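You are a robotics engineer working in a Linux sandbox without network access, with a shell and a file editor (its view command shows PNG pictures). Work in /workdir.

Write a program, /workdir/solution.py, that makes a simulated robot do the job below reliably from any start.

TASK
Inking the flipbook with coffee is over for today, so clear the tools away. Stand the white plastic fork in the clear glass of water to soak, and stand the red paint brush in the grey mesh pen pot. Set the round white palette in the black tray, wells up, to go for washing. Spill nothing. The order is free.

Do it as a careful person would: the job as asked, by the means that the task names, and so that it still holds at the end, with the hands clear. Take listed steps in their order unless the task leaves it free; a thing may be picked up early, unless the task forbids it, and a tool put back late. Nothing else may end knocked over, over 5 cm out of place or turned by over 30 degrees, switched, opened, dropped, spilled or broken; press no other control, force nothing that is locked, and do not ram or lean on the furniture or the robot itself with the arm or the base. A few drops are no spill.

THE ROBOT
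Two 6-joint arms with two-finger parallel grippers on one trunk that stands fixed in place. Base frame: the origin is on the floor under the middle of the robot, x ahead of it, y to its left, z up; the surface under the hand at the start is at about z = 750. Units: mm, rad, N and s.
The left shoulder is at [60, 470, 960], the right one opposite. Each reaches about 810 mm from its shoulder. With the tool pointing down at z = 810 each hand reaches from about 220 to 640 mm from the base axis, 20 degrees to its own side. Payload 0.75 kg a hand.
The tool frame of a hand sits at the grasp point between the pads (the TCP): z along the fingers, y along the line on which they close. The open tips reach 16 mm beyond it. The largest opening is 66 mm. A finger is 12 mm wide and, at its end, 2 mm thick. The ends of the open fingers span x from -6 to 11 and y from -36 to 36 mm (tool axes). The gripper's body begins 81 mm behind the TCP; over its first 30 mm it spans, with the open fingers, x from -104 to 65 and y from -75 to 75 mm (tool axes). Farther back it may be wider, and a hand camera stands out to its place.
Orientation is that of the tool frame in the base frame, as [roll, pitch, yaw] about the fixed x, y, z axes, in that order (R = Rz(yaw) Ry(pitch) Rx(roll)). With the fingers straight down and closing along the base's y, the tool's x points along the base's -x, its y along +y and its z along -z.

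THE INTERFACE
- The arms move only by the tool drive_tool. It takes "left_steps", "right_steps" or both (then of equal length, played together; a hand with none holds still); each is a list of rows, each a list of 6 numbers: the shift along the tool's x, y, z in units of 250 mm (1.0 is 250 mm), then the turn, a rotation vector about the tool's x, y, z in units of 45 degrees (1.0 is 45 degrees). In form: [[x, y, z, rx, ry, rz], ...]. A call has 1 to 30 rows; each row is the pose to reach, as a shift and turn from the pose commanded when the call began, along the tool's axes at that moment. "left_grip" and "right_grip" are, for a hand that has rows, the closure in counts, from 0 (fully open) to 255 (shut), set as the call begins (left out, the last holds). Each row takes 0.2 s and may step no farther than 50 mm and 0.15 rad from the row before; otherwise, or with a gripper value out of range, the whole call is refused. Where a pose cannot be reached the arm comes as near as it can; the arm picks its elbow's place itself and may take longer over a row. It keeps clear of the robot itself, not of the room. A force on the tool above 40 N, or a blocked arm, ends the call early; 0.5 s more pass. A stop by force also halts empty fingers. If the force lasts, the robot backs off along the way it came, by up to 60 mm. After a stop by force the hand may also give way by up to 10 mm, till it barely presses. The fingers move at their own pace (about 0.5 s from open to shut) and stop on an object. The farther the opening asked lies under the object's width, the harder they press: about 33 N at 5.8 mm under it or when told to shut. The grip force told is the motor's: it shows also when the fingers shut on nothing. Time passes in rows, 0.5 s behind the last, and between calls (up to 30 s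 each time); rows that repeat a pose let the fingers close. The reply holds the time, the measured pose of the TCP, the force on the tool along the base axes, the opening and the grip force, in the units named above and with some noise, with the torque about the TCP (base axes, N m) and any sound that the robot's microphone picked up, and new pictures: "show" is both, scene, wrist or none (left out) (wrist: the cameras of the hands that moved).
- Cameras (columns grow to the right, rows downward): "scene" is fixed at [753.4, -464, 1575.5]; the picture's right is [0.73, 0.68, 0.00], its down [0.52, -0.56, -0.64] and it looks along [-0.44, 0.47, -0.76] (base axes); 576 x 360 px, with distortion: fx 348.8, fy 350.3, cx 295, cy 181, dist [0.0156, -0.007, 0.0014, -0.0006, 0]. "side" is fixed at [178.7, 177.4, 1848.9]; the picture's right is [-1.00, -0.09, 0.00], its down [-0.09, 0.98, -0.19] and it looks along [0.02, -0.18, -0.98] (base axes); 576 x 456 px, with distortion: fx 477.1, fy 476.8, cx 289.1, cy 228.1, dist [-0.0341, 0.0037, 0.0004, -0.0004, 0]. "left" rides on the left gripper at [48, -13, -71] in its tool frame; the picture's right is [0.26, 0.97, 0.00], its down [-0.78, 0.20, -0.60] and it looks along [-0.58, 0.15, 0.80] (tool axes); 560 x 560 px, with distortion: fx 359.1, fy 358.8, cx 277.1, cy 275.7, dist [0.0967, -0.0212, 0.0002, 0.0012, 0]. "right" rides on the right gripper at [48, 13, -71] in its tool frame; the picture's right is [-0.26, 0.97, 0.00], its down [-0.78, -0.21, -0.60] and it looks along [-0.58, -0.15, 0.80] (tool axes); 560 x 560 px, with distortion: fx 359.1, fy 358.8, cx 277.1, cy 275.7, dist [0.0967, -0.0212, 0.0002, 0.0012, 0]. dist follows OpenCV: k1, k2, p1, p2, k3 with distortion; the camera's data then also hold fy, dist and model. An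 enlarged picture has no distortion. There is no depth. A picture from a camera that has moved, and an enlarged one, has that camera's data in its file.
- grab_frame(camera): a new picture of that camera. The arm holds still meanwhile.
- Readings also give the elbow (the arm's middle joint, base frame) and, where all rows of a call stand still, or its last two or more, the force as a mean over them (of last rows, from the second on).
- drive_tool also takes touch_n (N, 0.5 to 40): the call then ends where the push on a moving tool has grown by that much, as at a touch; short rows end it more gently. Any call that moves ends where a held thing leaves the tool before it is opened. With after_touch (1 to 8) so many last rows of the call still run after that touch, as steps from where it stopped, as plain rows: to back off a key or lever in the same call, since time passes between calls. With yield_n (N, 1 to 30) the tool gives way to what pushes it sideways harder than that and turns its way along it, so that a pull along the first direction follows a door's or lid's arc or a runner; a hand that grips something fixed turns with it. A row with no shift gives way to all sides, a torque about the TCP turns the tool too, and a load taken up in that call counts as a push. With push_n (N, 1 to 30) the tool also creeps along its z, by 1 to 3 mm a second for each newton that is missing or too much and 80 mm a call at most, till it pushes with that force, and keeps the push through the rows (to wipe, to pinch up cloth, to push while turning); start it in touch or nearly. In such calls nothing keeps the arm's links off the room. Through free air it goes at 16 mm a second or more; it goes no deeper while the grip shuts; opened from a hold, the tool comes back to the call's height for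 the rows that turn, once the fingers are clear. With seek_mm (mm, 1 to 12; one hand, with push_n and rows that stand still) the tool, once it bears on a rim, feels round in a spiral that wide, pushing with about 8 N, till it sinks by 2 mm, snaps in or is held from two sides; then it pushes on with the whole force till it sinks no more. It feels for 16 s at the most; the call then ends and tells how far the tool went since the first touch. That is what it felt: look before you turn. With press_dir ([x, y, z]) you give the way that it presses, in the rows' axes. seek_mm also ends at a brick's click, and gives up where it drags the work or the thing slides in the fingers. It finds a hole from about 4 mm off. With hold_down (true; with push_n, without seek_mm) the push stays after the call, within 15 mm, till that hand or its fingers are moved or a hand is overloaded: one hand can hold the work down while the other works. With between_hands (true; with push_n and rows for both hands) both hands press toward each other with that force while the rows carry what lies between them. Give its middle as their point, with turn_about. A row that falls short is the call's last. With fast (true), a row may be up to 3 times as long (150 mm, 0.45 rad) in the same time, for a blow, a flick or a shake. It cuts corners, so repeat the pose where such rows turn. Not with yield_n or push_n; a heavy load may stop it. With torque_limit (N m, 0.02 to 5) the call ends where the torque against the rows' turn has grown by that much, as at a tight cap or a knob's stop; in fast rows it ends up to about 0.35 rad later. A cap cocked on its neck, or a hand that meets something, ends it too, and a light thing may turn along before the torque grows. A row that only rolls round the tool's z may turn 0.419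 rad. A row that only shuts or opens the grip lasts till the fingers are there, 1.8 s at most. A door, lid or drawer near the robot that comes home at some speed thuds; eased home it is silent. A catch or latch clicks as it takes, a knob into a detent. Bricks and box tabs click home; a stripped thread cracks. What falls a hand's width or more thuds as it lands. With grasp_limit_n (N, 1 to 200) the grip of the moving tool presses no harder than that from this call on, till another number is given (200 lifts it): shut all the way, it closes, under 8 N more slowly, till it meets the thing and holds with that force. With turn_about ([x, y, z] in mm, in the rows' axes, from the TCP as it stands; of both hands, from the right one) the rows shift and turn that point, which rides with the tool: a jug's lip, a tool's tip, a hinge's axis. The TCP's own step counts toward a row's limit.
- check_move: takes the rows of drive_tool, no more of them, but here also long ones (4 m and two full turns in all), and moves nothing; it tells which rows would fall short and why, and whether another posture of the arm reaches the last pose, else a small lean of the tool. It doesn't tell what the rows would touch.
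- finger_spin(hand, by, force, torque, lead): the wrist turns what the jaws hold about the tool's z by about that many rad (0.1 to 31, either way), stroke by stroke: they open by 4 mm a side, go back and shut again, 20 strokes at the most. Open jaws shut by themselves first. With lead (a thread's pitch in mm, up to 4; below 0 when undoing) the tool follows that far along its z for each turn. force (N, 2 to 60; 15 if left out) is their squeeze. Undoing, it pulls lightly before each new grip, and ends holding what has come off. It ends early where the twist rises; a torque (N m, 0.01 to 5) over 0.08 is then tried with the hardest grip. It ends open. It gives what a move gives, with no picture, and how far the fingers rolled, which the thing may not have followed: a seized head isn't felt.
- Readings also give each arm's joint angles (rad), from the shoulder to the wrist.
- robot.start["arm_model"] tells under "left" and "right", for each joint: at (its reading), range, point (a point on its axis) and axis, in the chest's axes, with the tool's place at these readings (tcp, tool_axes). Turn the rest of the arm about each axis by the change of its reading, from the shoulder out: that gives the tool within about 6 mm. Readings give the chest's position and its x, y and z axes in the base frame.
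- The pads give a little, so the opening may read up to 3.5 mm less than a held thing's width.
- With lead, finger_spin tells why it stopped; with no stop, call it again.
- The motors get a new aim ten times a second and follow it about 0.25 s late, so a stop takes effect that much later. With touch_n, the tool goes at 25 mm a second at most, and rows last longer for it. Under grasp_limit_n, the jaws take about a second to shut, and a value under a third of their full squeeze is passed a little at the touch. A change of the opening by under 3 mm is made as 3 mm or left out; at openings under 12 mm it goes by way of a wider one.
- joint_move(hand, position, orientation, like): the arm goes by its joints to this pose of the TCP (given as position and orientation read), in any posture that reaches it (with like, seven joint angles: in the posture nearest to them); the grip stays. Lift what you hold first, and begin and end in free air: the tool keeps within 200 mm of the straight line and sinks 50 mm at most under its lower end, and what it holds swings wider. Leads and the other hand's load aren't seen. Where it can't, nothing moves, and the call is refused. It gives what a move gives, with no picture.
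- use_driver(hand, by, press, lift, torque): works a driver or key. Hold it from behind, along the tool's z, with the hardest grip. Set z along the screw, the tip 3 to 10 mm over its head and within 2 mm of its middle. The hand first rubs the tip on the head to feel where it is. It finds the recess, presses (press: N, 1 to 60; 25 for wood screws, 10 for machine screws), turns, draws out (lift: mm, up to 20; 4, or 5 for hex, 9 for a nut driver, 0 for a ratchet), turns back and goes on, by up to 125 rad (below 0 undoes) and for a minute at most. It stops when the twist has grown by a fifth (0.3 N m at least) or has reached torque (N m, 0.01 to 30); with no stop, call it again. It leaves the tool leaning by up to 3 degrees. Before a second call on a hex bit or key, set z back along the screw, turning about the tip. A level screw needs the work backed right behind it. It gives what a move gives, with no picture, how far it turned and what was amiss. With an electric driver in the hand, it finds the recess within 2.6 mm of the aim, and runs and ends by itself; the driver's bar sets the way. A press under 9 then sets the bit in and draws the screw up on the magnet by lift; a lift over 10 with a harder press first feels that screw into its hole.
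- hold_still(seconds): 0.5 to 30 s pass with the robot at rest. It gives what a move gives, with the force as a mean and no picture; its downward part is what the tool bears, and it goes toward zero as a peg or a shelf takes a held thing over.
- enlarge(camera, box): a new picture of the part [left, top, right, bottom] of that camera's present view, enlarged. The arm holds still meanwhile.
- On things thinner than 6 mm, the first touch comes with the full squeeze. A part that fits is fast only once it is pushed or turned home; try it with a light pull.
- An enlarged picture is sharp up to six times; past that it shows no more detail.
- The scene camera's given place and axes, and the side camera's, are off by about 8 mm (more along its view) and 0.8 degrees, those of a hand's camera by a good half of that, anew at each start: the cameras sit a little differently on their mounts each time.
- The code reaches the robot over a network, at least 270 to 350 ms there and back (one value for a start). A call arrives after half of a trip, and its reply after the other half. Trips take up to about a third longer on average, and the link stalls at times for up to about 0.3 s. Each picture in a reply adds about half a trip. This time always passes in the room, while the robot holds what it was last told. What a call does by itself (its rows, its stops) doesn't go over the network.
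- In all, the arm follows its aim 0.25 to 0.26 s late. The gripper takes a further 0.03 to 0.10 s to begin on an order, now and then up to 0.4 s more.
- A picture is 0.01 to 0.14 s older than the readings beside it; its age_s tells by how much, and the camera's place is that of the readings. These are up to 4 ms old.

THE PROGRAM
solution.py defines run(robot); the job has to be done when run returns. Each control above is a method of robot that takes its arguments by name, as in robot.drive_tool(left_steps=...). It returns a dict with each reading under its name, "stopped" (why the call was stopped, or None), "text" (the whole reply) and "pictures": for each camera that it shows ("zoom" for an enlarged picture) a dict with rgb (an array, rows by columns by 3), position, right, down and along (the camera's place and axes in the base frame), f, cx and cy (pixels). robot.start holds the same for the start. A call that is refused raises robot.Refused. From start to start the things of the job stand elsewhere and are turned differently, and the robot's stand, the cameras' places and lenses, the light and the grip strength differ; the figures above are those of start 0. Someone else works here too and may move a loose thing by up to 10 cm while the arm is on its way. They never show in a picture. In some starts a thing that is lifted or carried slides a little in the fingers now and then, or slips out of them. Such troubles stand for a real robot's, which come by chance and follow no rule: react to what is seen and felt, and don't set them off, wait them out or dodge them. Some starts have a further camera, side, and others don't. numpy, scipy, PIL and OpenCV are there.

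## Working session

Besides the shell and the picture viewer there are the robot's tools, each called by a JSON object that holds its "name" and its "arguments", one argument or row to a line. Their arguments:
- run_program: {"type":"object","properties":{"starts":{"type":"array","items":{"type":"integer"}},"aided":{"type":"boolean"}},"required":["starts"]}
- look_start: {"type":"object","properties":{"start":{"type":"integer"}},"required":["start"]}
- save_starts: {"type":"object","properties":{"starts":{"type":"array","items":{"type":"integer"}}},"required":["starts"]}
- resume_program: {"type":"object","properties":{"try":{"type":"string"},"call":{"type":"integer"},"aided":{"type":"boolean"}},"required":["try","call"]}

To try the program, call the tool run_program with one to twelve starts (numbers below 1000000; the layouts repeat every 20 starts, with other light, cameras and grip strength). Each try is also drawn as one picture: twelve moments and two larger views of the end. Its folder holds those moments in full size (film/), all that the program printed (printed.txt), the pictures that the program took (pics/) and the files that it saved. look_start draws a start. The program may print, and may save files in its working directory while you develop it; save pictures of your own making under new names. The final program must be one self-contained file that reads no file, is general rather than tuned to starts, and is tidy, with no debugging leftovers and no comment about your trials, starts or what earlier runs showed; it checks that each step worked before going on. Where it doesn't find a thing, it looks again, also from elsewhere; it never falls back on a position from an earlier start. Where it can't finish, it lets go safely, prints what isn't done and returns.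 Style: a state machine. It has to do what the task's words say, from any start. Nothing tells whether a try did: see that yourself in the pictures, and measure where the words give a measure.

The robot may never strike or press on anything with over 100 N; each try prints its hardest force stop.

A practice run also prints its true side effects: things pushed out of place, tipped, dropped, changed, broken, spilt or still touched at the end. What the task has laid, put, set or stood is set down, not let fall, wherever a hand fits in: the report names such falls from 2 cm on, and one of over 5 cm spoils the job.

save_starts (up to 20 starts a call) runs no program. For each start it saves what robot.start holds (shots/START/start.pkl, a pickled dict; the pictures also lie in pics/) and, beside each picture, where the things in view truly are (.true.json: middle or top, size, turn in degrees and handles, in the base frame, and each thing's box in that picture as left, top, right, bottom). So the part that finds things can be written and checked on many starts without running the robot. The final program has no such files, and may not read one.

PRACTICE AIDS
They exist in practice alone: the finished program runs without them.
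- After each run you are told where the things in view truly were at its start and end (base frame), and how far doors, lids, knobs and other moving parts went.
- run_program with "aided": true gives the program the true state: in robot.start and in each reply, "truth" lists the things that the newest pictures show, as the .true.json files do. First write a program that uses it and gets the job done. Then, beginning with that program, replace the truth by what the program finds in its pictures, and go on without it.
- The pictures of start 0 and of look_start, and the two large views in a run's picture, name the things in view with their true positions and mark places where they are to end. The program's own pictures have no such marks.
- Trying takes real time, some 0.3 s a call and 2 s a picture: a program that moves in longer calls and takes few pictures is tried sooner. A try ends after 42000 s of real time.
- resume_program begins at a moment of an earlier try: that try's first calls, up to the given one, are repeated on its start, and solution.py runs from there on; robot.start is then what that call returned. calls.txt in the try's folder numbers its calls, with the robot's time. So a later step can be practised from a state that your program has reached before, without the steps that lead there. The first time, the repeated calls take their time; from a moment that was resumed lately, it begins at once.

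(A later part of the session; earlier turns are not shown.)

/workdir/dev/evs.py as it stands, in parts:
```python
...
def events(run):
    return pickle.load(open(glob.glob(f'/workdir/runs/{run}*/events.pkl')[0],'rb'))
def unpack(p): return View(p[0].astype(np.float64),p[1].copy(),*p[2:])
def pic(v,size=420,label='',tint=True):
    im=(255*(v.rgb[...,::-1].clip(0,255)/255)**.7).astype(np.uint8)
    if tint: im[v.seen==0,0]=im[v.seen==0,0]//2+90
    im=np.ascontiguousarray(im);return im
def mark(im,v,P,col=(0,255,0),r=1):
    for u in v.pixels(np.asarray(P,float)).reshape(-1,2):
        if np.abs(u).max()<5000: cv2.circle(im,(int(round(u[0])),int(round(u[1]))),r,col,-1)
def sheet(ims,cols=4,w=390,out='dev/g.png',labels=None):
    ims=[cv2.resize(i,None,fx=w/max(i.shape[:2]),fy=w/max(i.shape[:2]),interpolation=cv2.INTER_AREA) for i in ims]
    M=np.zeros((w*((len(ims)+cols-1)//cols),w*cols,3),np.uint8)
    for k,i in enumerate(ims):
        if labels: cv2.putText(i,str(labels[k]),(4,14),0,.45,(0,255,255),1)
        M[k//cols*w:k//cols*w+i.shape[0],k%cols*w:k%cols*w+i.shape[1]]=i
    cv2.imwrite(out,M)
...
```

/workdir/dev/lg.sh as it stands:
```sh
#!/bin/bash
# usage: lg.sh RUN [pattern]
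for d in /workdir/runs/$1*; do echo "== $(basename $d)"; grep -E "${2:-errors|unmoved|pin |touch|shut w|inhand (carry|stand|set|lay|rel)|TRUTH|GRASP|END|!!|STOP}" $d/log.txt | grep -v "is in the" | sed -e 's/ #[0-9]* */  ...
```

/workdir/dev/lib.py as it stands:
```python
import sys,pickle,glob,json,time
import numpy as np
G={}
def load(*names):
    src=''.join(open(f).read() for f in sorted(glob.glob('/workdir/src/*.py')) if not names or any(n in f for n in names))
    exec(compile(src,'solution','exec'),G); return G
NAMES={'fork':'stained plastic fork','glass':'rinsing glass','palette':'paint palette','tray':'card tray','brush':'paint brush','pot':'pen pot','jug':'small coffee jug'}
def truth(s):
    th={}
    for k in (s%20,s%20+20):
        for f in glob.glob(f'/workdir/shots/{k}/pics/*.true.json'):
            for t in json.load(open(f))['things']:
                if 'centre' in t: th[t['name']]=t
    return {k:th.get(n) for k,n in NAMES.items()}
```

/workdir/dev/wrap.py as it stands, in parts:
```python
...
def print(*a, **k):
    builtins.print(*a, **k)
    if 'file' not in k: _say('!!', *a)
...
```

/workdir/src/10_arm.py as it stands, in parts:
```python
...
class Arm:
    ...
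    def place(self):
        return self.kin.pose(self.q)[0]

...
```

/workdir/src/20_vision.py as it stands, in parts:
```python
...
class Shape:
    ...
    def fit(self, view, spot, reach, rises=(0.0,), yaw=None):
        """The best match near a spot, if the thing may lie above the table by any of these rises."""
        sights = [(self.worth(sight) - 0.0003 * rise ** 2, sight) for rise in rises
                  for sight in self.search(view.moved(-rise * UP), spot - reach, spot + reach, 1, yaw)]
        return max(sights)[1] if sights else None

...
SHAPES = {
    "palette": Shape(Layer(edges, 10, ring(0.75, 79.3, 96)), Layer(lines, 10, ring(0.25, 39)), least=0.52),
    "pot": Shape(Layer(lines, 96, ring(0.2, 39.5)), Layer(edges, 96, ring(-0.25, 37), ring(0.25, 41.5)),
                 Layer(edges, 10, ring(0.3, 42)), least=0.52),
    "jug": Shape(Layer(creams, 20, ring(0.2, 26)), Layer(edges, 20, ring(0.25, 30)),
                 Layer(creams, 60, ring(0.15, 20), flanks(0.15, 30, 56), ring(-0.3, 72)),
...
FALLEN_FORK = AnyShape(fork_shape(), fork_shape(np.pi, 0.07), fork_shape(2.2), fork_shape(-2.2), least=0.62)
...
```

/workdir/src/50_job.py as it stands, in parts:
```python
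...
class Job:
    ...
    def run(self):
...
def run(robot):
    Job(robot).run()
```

```bash
cd /workdir && dev/lg.sh 020 "errors|inhand (stand|release) brush|TRUTH|END|!!|STOP" 150
```

```text
== 020_start41
 162.2 errors [[1.8, 0.7, -0.3], [1.5, -0.3, -2.6]] max 1.3 misfit 0.8 [87, 102, 100, 109, 111, 120, 113, 120] [-2.8 0.9]
 281.7 STOP stopped in row 7 (right hand): the held thing left the tool None [529.4, -43.0, 789.7] [-10.8 -9.4 0.5] w 0.0
 281.7 !! In 'grasp': the right arm stopped: stopped in row 7 (right hand): the held thing left the tool.
 441.4 STOP stopped in row 13 (right hand): the held thing left the tool None [321.5, -115.6, 899.2] [-1. 0. -1.4] w 0.0
 441.4 !! In 'stand': the right arm stopped: stopped in row 13 (right hand): the held thing left the tool.
 595.7 !! In 'approach': the brush is not under the hand.
 655.2 inhand stand brush [ 3.1 1.4 -2.6] tilt 65 model 64 yaw -10.0 
 668.2 TRUTH pot [259.0, -245.0, 799.0] @667 -> [265.0, -246.0, 799.0] yaw -77.0 tilt 0
 669.4 inhand release brush [ 3.7 0.5 -1.6] tilt 62 model 65 yaw -10.0 
 718.3 END pics 89 cpu 110
== 020_start45
 169.9 errors [[2.3, 0.0, 0.7], [3.0, -0.2, 1.9]] max 2.0 misfit 0.8 [96, 120, 111, 111, 109, 96, 120, 92] [-2.4 -0.3]
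 487.2 inhand stand brush [ 0.5 0.9 -3. ] tilt 65 model 65 yaw -41.0 
 501.9 inhand release brush [ 1. 1.3 -2.2] tilt 63 model 65 yaw -41.0 
 550.2 END pics 64 cpu 65
== 020_start46
 163.8 errors [[3.2, 1.8, 0.3], [-4.6, 0.9, -2.8]] max 1.9 misfit 0.6 [85, 115, 91, 79, 97, 108, 108, 109] [ -3.1 -10. ]
 435.4 TRUTH brush [453.0, -104.0, 753.0] @433 -> [421.0, -29.0, 753.0] yaw -95.0 tilt 1
 435.4 !! In 'approach': the brush is not under the hand.
 543.5 inhand stand brush [4.3 5.8 0.5] tilt 66 model 65 yaw 160.0 
 557.8 inhand release brush [4.5 6. 0.6] tilt 65 model 65 yaw 161.0 
 623.4 STOP stopped in row 1 (right hand): the force on the tool passed its limit at 55 N (the readings are from after the stop) None [517.2, -16.7, 7
 623.4 !! In 'grasp': the right arm stopped: stopped in row 1 (right hand): the force on the tool passed its limit at 55 N (the readings are from afte
 884.3 END pics 105 cpu 118
== 020_start50
 160.0 errors [[3.7, -0.3, 1.3], [1.8, 0.7, 0.6]] max 1.6 misfit 0.5 [104, 120, 115, 120, 120, 120, 105, 85] [-4.2 -3.4]
 293.3 inhand stand brush [ 4.3 2.3 -1.8] tilt 66 model 65 yaw -41.0 
 306.2 TRUTH pot [272.0, -264.0, 799.0] @305 -> [278.0, -269.0, 799.0] yaw 141.0 tilt 0
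 307.4 inhand release brush [ 6.1 1.4 -0.5] tilt 60 model 65 yaw -39.0 
 362.9 TRUTH fork [490.0, -34.0, 756.0] @361 -> [498.0, -36.0, 756.0] yaw 88.0 tilt 2
 610.9 END pics 69 cpu 68
== 020_start53
 158.4 errors [[2.6, 1.4, -1.7], [-0.5, 0.5, 1.5]] max 1.4 misfit 0.6 [91, 120, 118, 120, 111, 120, 110, 93] [-4.2 -3.6]
 311.7 inhand stand brush [ 5.3 2.5 -3. ] tilt 66 model 65 yaw -29.0 
 327.0 inhand release brush [ 8.1 2.1 -1.1] tilt 61 model 65 yaw -29.0 
 372.4 TRUTH fork [431.0, -28.0, 756.0] @370 -> [353.0, -44.0, 756.0] yaw 120.0 tilt 0
 373.7 !! In 'approach': the fork is not under the hand.
 511.9 TRUTH fork [353.0, -44.0, 756.0] @510 -> [347.0, -47.0, 756.0] yaw 113.0 tilt 2
 637.9 STOP stopped in row 1 (right hand): the held thing left the tool None [527.7, -41.3, 784.4] [-0.6 -1. -0.8] w 0.0
 637.9 !! In 'set_down': the right arm stopped: stopped in row 1 (right hand): the held thing left the tool.
 698.8 TRUTH palette [472.0, -18.0, 757.0] @697 -> [471.0, -11.0, 758.0] yaw -20.0 tilt 0
 774.1 END pics 84 cpu 165
== 020_start58
 157.3 errors [[-3.2, -0.4, -3.0], [0.5, 0.6, -0.4]] max 1.6 misfit 0.9 [102, 120, 95, 120, 92, 94, 118, 113] [0.4 3.1]
 373.7 inhand stand brush [-0.1 -4. -6.4] tilt 66 model 65 yaw -37.0 
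 388.7 inhand release brush [ 1.2 -4.1 -5.4] tilt 63 model 65 yaw -38.0 
 447.4 !! In 'grasp': the fork is not held well.
 675.8 END pics 81 cpu 83
```

```bash
cd /workdir; grep -A1 "623.4 #223    STOP" runs/020_start46/log.txt | cut -c190-300; sed -n '221,225p' runs/020_start46/calls.txt | cut -c1-300; awk '$1>400 && $1<560' runs/020_start58/log.txt | sed -e 's/  */ /g' -e 's/array//g' | cut -c1-150; awk '$1>435 && $1<600' runs/020_start41/log.txt | sed -e 's/  */ /g' -e 's/array//g' | cut -c1-150;
```

```text
7.2, -16.7, 788.8] [-8.6 -4.9  3.5] w 0.0
 now the measured one.
221 620.6 s drive_tool
222 622.1 s drive_tool
223 623.4 s drive_tool
224 625.2 s drive_tool
225 627.3 s drive_tool
 421.8 #146 see le jug(-3,18)* for(3,2/1)* unsure cpu 1.7
 432.3 #149 pin True [1.6 1. ] for(5,3/-1)
 437.5 #153 pin True [-1.3 -0.8] for(3,2/0)
 437.5 #153 GRASP fork left cost 6.4 pitch 24 twist 0 relay True L45.0
 444.2 #157 touch dz 13.2 xy [ 3. -4.] F [-15.3 14.7 5. ]
 447.4 #159 shut w 0.0
 447.4 #160 inhand shut fork true-model [ -6.9 -5.5 -11. ] tilt 0 model 0 yaw -62.0 age 0
 447.4 #160 !! In 'grasp': the fork is not held well.
 447.4 #160 RECOVER 
 452.0 #162 SEARCH fork
 462.2 #166 see le jug(0,18)* for(2,1/0)* unsure cpu 2.7
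 462.2 #166 APPROACH fork left cost 6.7 pitch 24 twist 0 relay True L45.0
 468.8 #168 see le jug(-1,18)* for(3,1/0)* unsure cpu 2.7
 480.9 #171 pin True [-0.5 -0.3] for(2,1/1)
 486.6 #175 pin True [1.1 0.6] for(4,1/0)
 486.6 #175 GRASP fork left cost 6.7 pitch 24 twist 0 relay True L45.0
 495.2 #180 touch dz 2.0 xy [ 1.3 -0.4] F [-14.6 15.8 9.9]
 498.3 #182 shut w 10.5
 498.3 #183 inhand shut fork true-model [-3.5 -1. 0.6] tilt 0 model 0 yaw -62.0 age 0
 501.1 #185 inhand lay_aside fork true-model [-3.7 -1.1 0.5] tilt 1 model 1 yaw -62.0 age 0
 501.1 #185 LAY_ASIDE w 10.5
 520.0 #190 inhand set_down fork true-model [-1.7 -3.9 1. ] tilt 0 model 0 yaw 30.0 age 0
 520.0 #190 SET_DOWN w 10.5
 527.7 #195 touch dz 1.6 xy [ 2.3 -2.2] F [-1.2 1.5 18.5]
 529.0 #197 inhand release fork true-model [-1.9 -3.4 0.9] tilt 0 model 0 yaw 30.0 age 0
 533.8 #199 SEARCH fork
 540.5 #202 see le tra(-3,1)* for(3,4/0)* unsure cpu 2.2
 540.5 #202 APPROACH fork left cost 0.9 pitch 12 twist 0 relay False L122.0
 557.4 #205 see le for(1,3/0)* unsure cpu 2.8
 435.9 #150 unmoved glass True gla(-2,0) [('scene', ([0., 0.])), ('side', ([ 0., -1.]))]
 435.9 #151 inhand stand fork true-model [-17. 14.9 -5.7] tilt 98 model 65 yaw 85.0 age 0
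 435.9 #151 STAND w 2.2
 441.4 #152 STOP stopped in row 13 (right hand): the held thing left the tool; the commanded pose is now the measured one None [321.5, -115.6, 899.2] 
 441.4 #152 !! In 'stand': the right arm stopped: stopped in row 13 (right hand): the held thing left the tool; the commanded pose is now the measured
 441.4 #152 RECOVER 
 441.4 #153 inhand release fork true-model [-37.5 44.8 -96.4] tilt 175 model 65 yaw -175.0 age 0
 443.8 #154 SEARCH fork
 449.9 #157 see ri gla(-1,-1)* bru(3,1/1)* pal(-2,9)* for(-3,-1/3) unsure for cpu 18.8
 449.9 #157 SEARCH fork
 449.9 #157 SURVEY 
 477.2 #167 see sc+si unsure for cpu 4.4
 496.6 #170 see ri for(-2,-1/0)* unsure cpu 3.8
 496.6 #170 APPROACH fork right cost 1.8 pitch -4 twist 0 relay False L122.0
 512.0 #173 see ri gla(0,-1)* for(-4,-2/0)* unsure cpu 3.1
 520.7 #176 pin True [-0.1 0.9] for(-4,-1/0)
 525.2 #179 pin True [0. 0.] for(-4,-1/0)
 525.2 #179 GRASP fork right cost 1.8 pitch -4 twist 0 relay False L122.0
 533.3 #184 touch dz 1.3 xy [0.9 1.1] F [-4.6 -7.5 18.3]
 536.3 #186 shut w 11.2
 536.3 #187 inhand shut fork true-model [2.8 1.5 1.1] tilt 174 model 0 yaw -174.0 age 0
 539.3 #189 inhand carry_stick fork true-model [3.5 1.7 1.8] tilt 174 model 0 yaw -174.0 age 0
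 539.3 #189 CARRY_STICK w 11.2
 552.1 #195 unmoved glass True gla(0,-1) [('scene', ([0., 0.])), ('side', ([0., 0.]))]
 552.1 #196 inhand stand fork true-model [ 3.9 -1.1 -1.6] tilt 121 model 65 yaw 120.0 age 0
 552.1 #196 STAND w 11.2
 557.2 #199 unmoved glass True gla(0,-1) []
 565.0 #204 touch dz None xy [1.2 2. ] F [3.6 1.6 7.2]
 566.2 #206 inhand release fork true-model [ 4.1 -1.9 0.9] tilt 122 model 65 yaw 120.0 age 0
 571.4 #208 CHECK 
 578.0 #211 see ri gla(-1,-1)* unsure cpu 2.1
 578.0 #211 standing fork [ 328.6 -120.2 824.1] ([332.0, -121.0, 822.0], 129)
 578.0 #211 APPROACH brush right cost 6.1 pitch 12 twist 0 relay True L90.0
 586.7 #213 see ri jug(-8,13)* bru(-2,-1/1)* unsure cpu 1.8
 595.7 #216 pin False [0. 0.] bru(-2,-1/1)
 595.7 #216 !! In 'approach': the brush is not under the hand.
 595.7 #216 RECOVER 
 598.1 #217 SEARCH brush
```

```bash
cd /workdir; cat dev/evs.py dev/v4.py; ls runs/020_start46 runs/020_start46/film
```

```text
from lib import *
g=load(); globals().update(g)
np.set_printoptions(precision=2,suppress=True,linewidth=200)
def events(run):
    return pickle.load(open(glob.glob(f'/workdir/runs/{run}*/events.pkl')[0],'rb'))
def unpack(p): return View(p[0].astype(np.float64),p[1].copy(),*p[2:])
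def pic(v,size=420,label='',tint=True):
    im=(255*(v.rgb[...,::-1].clip(0,255)/255)**.7).astype(np.uint8)
    if tint: im[v.seen==0,0]=im[v.seen==0,0]//2+90
    im=np.ascontiguousarray(im);return im
def mark(im,v,P,col=(0,255,0),r=1):
    for u in v.pixels(np.asarray(P,float)).reshape(-1,2):
        if np.abs(u).max()<5000: cv2.circle(im,(int(round(u[0])),int(round(u[1]))),r,col,-1)
def sheet(ims,cols=4,w=390,out='dev/g.png',labels=None):
    ims=[cv2.resize(i,None,fx=w/max(i.shape[:2]),fy=w/max(i.shape[:2]),interpolation=cv2.INTER_AREA) for i in ims]
    M=np.zeros((w*((len(ims)+cols-1)//cols),w*cols,3),np.uint8)
    for k,i in enumerate(ims):
        if labels: cv2.putText(i,str(labels[k]),(4,14),0,.45,(0,255,255),1)
        M[k//cols*w:k//cols*w+i.shape[0],k%cols*w:k%cols*w+i.shape[1]]=i
    cv2.imwrite(out,M)
def tpose(e,n):
    t=e['truth'][n];c=np.array([*t['centre'][:2],750.])
    if n=='jug': c+=[-6,14,0]
    return c,np.radians(t['yaw']+180*(n=='fork')+90*(n=='tray'))*(n in STICKS or n in('tray','jug'))
def eyes_of(e):
    y=Eyes.__new__(Eyes);y.desk=Desk();y.desk.places=dict(e['places']);y.desk.yaws=dict(e['yaws']);y.desk.standing=dict(e.get('standing',{}))
    y.sure=set(e.get('sure',()));y.errors={c:dict(v) for c,v in e.get('errors',{}).items()};y.reports={c:dict(e.get('reports',{}).get(c,{})) for c in y.errors};y.latest=set();y.lost=set(e.get('lost',()));return y
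from evs import *
ims=[];L=[]
for run in sys.argv[2:]:
  for e in events(run):
    if e['kind']=='inhand' and e['tag'] in sys.argv[1].split(',') and e['name'] in STICKS:
        v=unpack(e['view']);ims.append(pic(v,tint=False));L.append('%s %s %s %s p%.0f L%.0f'%(run[-3:],e['tag'],e['name'],e['side'],np.degrees(e['pitch']),e['length']))
sheet(ims,cols=4,w=390,labels=L)
runs/020_start46:
calls.txt
events.pkl
film
film.png
log.txt
pics
printed.txt
solution.py

runs/020_start46/film:
00_0s.png
01_51s.png
02_75s.png
03_106s.png
04_153s.png
05_194s.png
06_279s.png
07_363s.png
08_457s.png
09_574s.png
10_721s.png
11_884s.png
```

```bash
cd /workdir; awk '$1>380 && $1<440' runs/020_start41/log.txt | sed -e 's/  */ /g' -e 's/array//g' | cut -c1-150; awk '$1>590 && $1<660' runs/020_start41/log.txt | sed -e 's/  */ /g' -e 's/array//g' | cut -c1-150; grep -h -E "GRASP fork|shut fork|stand fork|STAND|CARRY_STICK" runs/019*/log.txt runs/020*/log.txt | sed -e 's/  */ /g' -e 's/true-model//' | cut -d' ' -f4- | cut -c1-90 | head -70; python dev/v4.py shut,carry_stick,stand,release 020_start41
```

```text
 394.6 #127 see ri jug(-8,13)* for(-2,-2/0)* unsure cpu 2.8
 403.2 #130 pin True [-0.2 -0. ] for(-2,-2/0)
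 407.2 #133 pin True [0.6 0.1] for(-2,-2/0)
 407.2 #133 GRASP fork right cost 2.2 pitch 4 twist 0 relay False L130.0
 416.0 #139 touch dz 0.9 xy [1.3 0.9] F [-2.4 -3. 10.7]
 419.1 #141 shut w 11.5
 419.1 #142 inhand shut fork true-model [0.6 1.7 1.7] tilt 0 model 0 yaw 100.0 age 0
 422.1 #144 inhand carry_stick fork true-model [0.8 1.9 1.5] tilt 1 model 0 yaw 99.0 age 0
 422.1 #144 CARRY_STICK w 11.5
 435.9 #150 unmoved glass True gla(-2,0) [('scene', ([0., 0.])), ('side', ([ 0., -1.]))]
 435.9 #151 inhand stand fork true-model [-17. 14.9 -5.7] tilt 98 model 65 yaw 85.0 age 0
 435.9 #151 STAND w 2.2
 595.7 #216 pin False [0. 0.] bru(-2,-1/1)
 595.7 #216 !! In 'approach': the brush is not under the hand.
 595.7 #216 RECOVER 
 598.1 #217 SEARCH brush
 604.6 #220 see ri bru(-2,0/0)* unsure cpu 2.0
 604.6 #220 APPROACH brush right cost 2.4 pitch 28 twist 0 relay False L130.0
 610.1 #222 see ri jug(-8,14)* bru(-2,0/0)* unsure cpu 1.8
 619.3 #225 pin True [ 0. -0.1] bru(-2,-0/2)
 624.5 #229 pin True [-0. 1.1] bru(-2,1/1)
 624.5 #229 GRASP brush right cost 2.4 pitch 28 twist 0 relay False L130.0
 632.0 #234 touch dz 0.7 xy [1. 1.3] F [-13.5 -7.6 12.2]
 635.0 #236 shut w 5.4
 635.0 #237 inhand shut brush true-model [ 2.8 -1.1 -1. ] tilt 1 model 0 yaw 0.0 age 0
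 638.0 #239 inhand carry_stick brush true-model [ 2.9 -0.3 -0.8] tilt 1 model 0 yaw 0.0 age 0
 638.0 #239 CARRY_STICK w 5.4
 655.2 #247 unmoved pot True pot(-1,-1) [('scene', ([1., 1.])), ('side', ([-1., 0.]))]
 655.2 #248 inhand stand brush true-model [ 3.1 1.4 -2.6] tilt 65 model 64 yaw -10.0 age 0
 655.2 #248 STAND w 5.4
GRASP fork right cost 1.2 pitch 12 twist 0 relay False L130.0
inhand shut fork  [-3.7 -3.9 0.2] tilt 0 model 0 yaw -93.0 age 0
CARRY_STICK w 11.6
inhand stand fork  [-0.2 -5.8 1.2] tilt 65 model 65 yaw 18.0 age 0
STAND w 11.6
CARRY_STICK w 5.3
STAND w 5.3
GRASP fork right cost 2.2 pitch 12 twist 0 relay False L122.0
inhand shut fork  [3. 4.4 1.2] tilt 0 model 0 yaw -89.0 age 0
CARRY_STICK w 11.3
GRASP fork right cost 1.0 pitch 12 twist 0 relay False L122.0
inhand shut fork  [3.9 2.1 1.4] tilt 175 model 0 yaw -106.0 age 0
CARRY_STICK w 10.8
inhand stand fork  [-0.4 5.3 0.6] tilt 120 model 65 yaw -1.0 age 0
STAND w 10.8
CARRY_STICK w 5.5
STAND w 5.5
CARRY_STICK w 5.5
STAND w 5.5
GRASP fork right cost 3.6 pitch 36 twist 15 relay False L122.0
inhand shut fork  [16.4 13.5 -5.3] tilt 0 model 0 yaw -48.0 age 0
GRASP fork right cost 1.7 pitch 20 twist 0 relay False L122.0
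inhand shut fork  [1.9 2.7 3.1] tilt 0 model 0 yaw -49.0 age 0
CARRY_STICK w 11.2
inhand stand fork  [1.1 1. 1.1] tilt 65 model 65 yaw -11.0 age 0
STAND w 11.2
GRASP fork left cost 1.7 pitch 12 twist 0 relay False L122.0
inhand shut fork  [-0.8 -0.8 1.9] tilt 1 model 0 yaw 93.0 age 0
CARRY_STICK w 11.0
inhand stand fork  [-2.2 -1.6 2.1] tilt 65 model 65 yaw 1.0 age 0
STAND w 11.0
CARRY_STICK w 5.5
STAND w 5.3
GRASP fork right cost 2.2 pitch 4 twist 0 relay False L130.0
inhand shut fork  [0.6 1.7 1.7] tilt 0 model 0 yaw 100.0 age 0
CARRY_STICK w 11.5
inhand stand fork  [-17. 14.9 -5.7] tilt 98 model 65 yaw 85.0 age 0
STAND w 2.2
GRASP fork right cost 1.8 pitch -4 twist 0 relay False L122.0
inhand shut fork  [2.8 1.5 1.1] tilt 174 model 0 yaw -174.0 age 0
CARRY_STICK w 11.2
inhand stand fork  [ 3.9 -1.1 -1.6] tilt 121 model 65 yaw 120.0 age 0
STAND w 11.2
CARRY_STICK w 5.4
STAND w 5.4
GRASP fork left cost 1.4 pitch 4 twist 0 relay False L122.0
inhand shut fork  [3.2 0. 1.2] tilt 1 model 0 yaw 110.0 age 0
CARRY_STICK w 11.0
inhand stand fork  [ 2.8 -3.2 2.4] tilt 65 model 65 yaw 43.0 age 0
STAND w 11.0
CARRY_STICK w 5.5
STAND w 5.5
CARRY_STICK w 5.5
STAND w 5.5
GRASP fork right cost 3.0 pitch 28 twist -8 relay False L130.0
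GRASP fork right cost 1.9 pitch 28 twist 0 relay False L130.0
inhand shut fork  [3.1 9.8 1. ] tilt 0 model 0 yaw -92.0 age 0
CARRY_STICK w 11.9
inhand stand fork  [-0.3 3. -2.9] tilt 65 model 65 yaw 43.0 age 0
STAND w 11.9
CARRY_STICK w 5.5
STAND w 5.5
GRASP fork left cost 4.9 pitch 28 twist 8 relay False L130.0
inhand shut fork  [3.5 2.1 1.2] tilt 2 model 0 yaw 88.0 age 0
CARRY_STICK w 11.7
inhand stand fork  [ 2.1 3.2 -0.2] tilt 65 model 65 yaw -30.0 age 0
STAND w 11.7
CARRY_STICK w 5.5
STAND w 5.5
GRASP fork left cost 3.3 pitch 20 twist -8 relay False L130.0
```

View /workdir/dev/g.png

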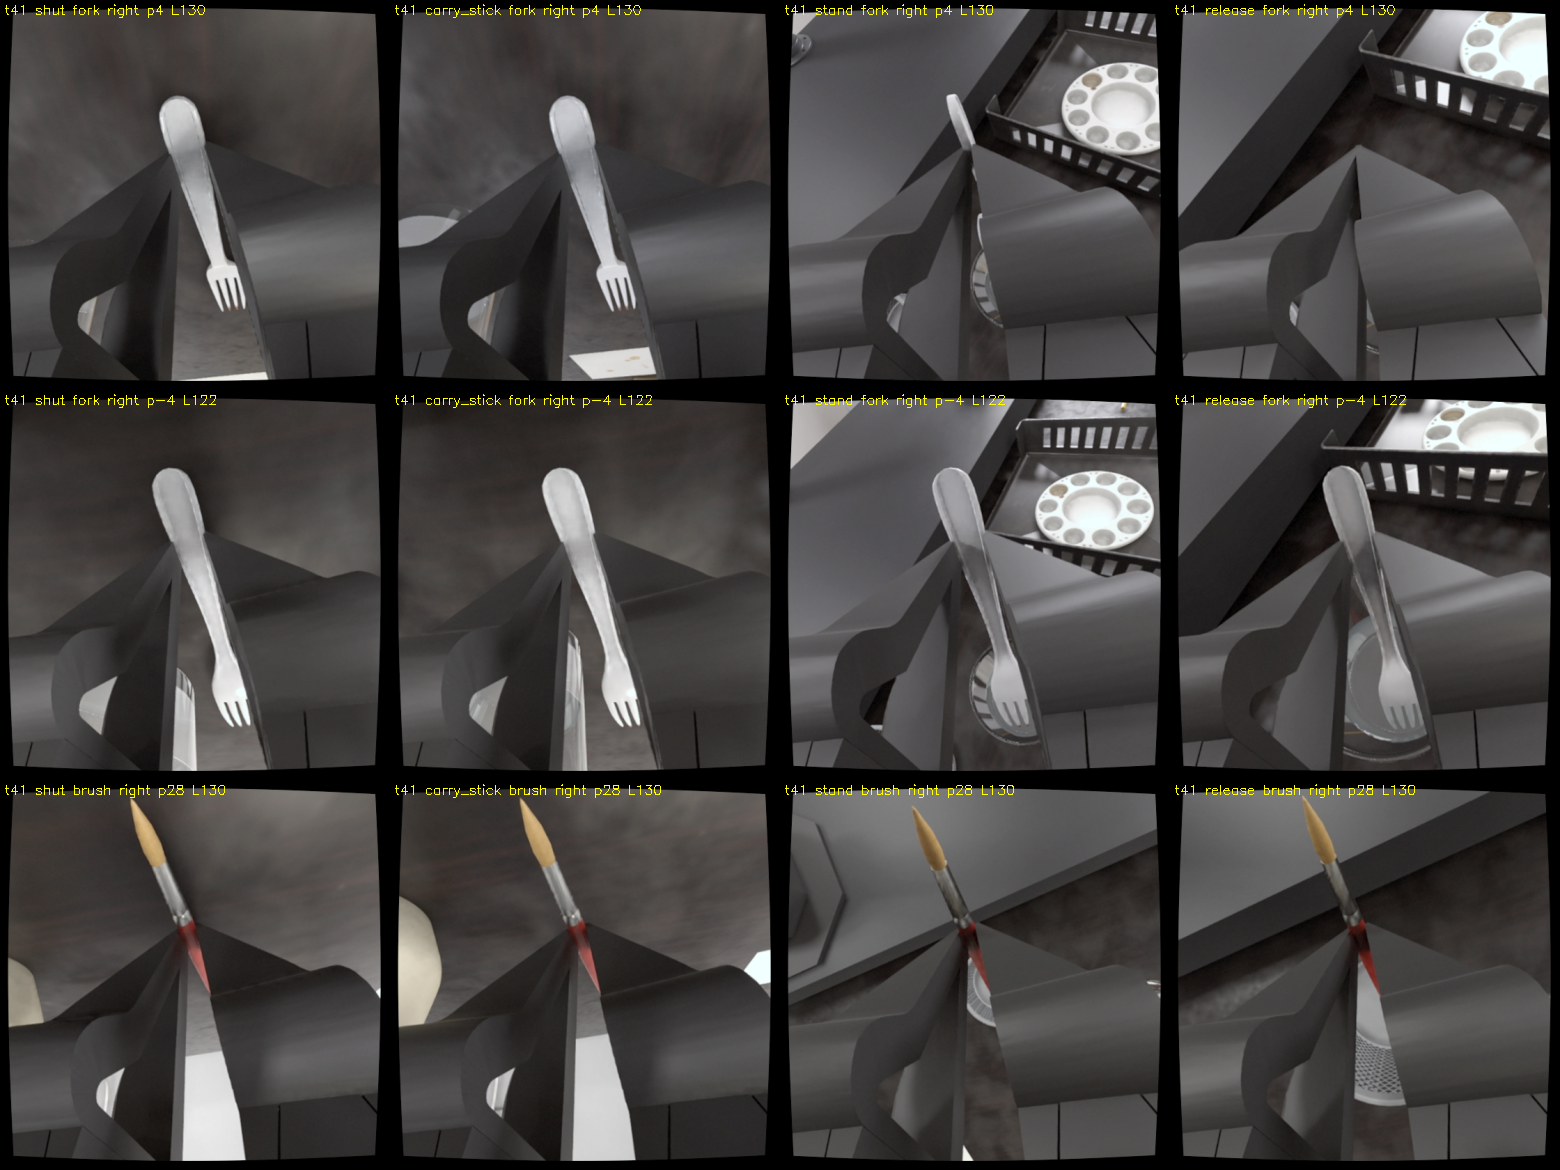

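```bash
cd /workdir; cat > dev/g1.py <<'EOF'
from evs import *
ims=[];L=[]
for spec in sys.argv[1:]:
    run,name,*ns=spec.split(':');ns=[int(n) for n in ns]
    for e in events(run):
        if e['n'] in ns and e['kind'] in('update','pinpoint','standing'):
            views=e['views'] if e['kind']=='update' else {'pin':e['view']}
            for c,p in views.items():
                v=unpack(p);im=pic(v);t=e['truth'].get(name);place=e['places'].get(name,np.array(t['centre']) if t else None)
                sh=FALLEN_FORK if name=='fork' and name in e.get('lost',()) else SHAPES[name]
                s=sh.fit(v,place[:2],30.,(-3.,0.,3.,6.) if c=='pin' else (0.,))
                mark(im,v,place,r=3);ims.append(im)
                L.append('%s #%d %s m%.2f sh%.2f near%.0f'%(run[-3:],e['n'],c,*(s[:2] if s else (0,0)),np.sum((v.position-place)**2)/(v.position[2]-750)));print(L[-1])
sheet(ims,labels=L,cols=min(4,len(ims)))
EOF
python dev/g1.py 020_start41:brush:216 020_start46:fork:231:241:245:250 020_start41:fork:157 020_start46:brush:143
```

```text
t41 #216 pin m0.76 sh0.70 near180
t46 #231 left m0.81 sh0.87 near280
t46 #241 scene m0.92 sh1.00 near1797
t46 #241 side m0.94 sh1.00 near1092
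t46 #245 right m0.80 sh0.87 near299
t46 #250 left m0.84 sh1.00 near584
t46 #250 pin m0.85 sh1.00 near593
t41 #157 right m0.27 sh0.99 near291
t46 #143 right m0.23 sh0.54 near298
```

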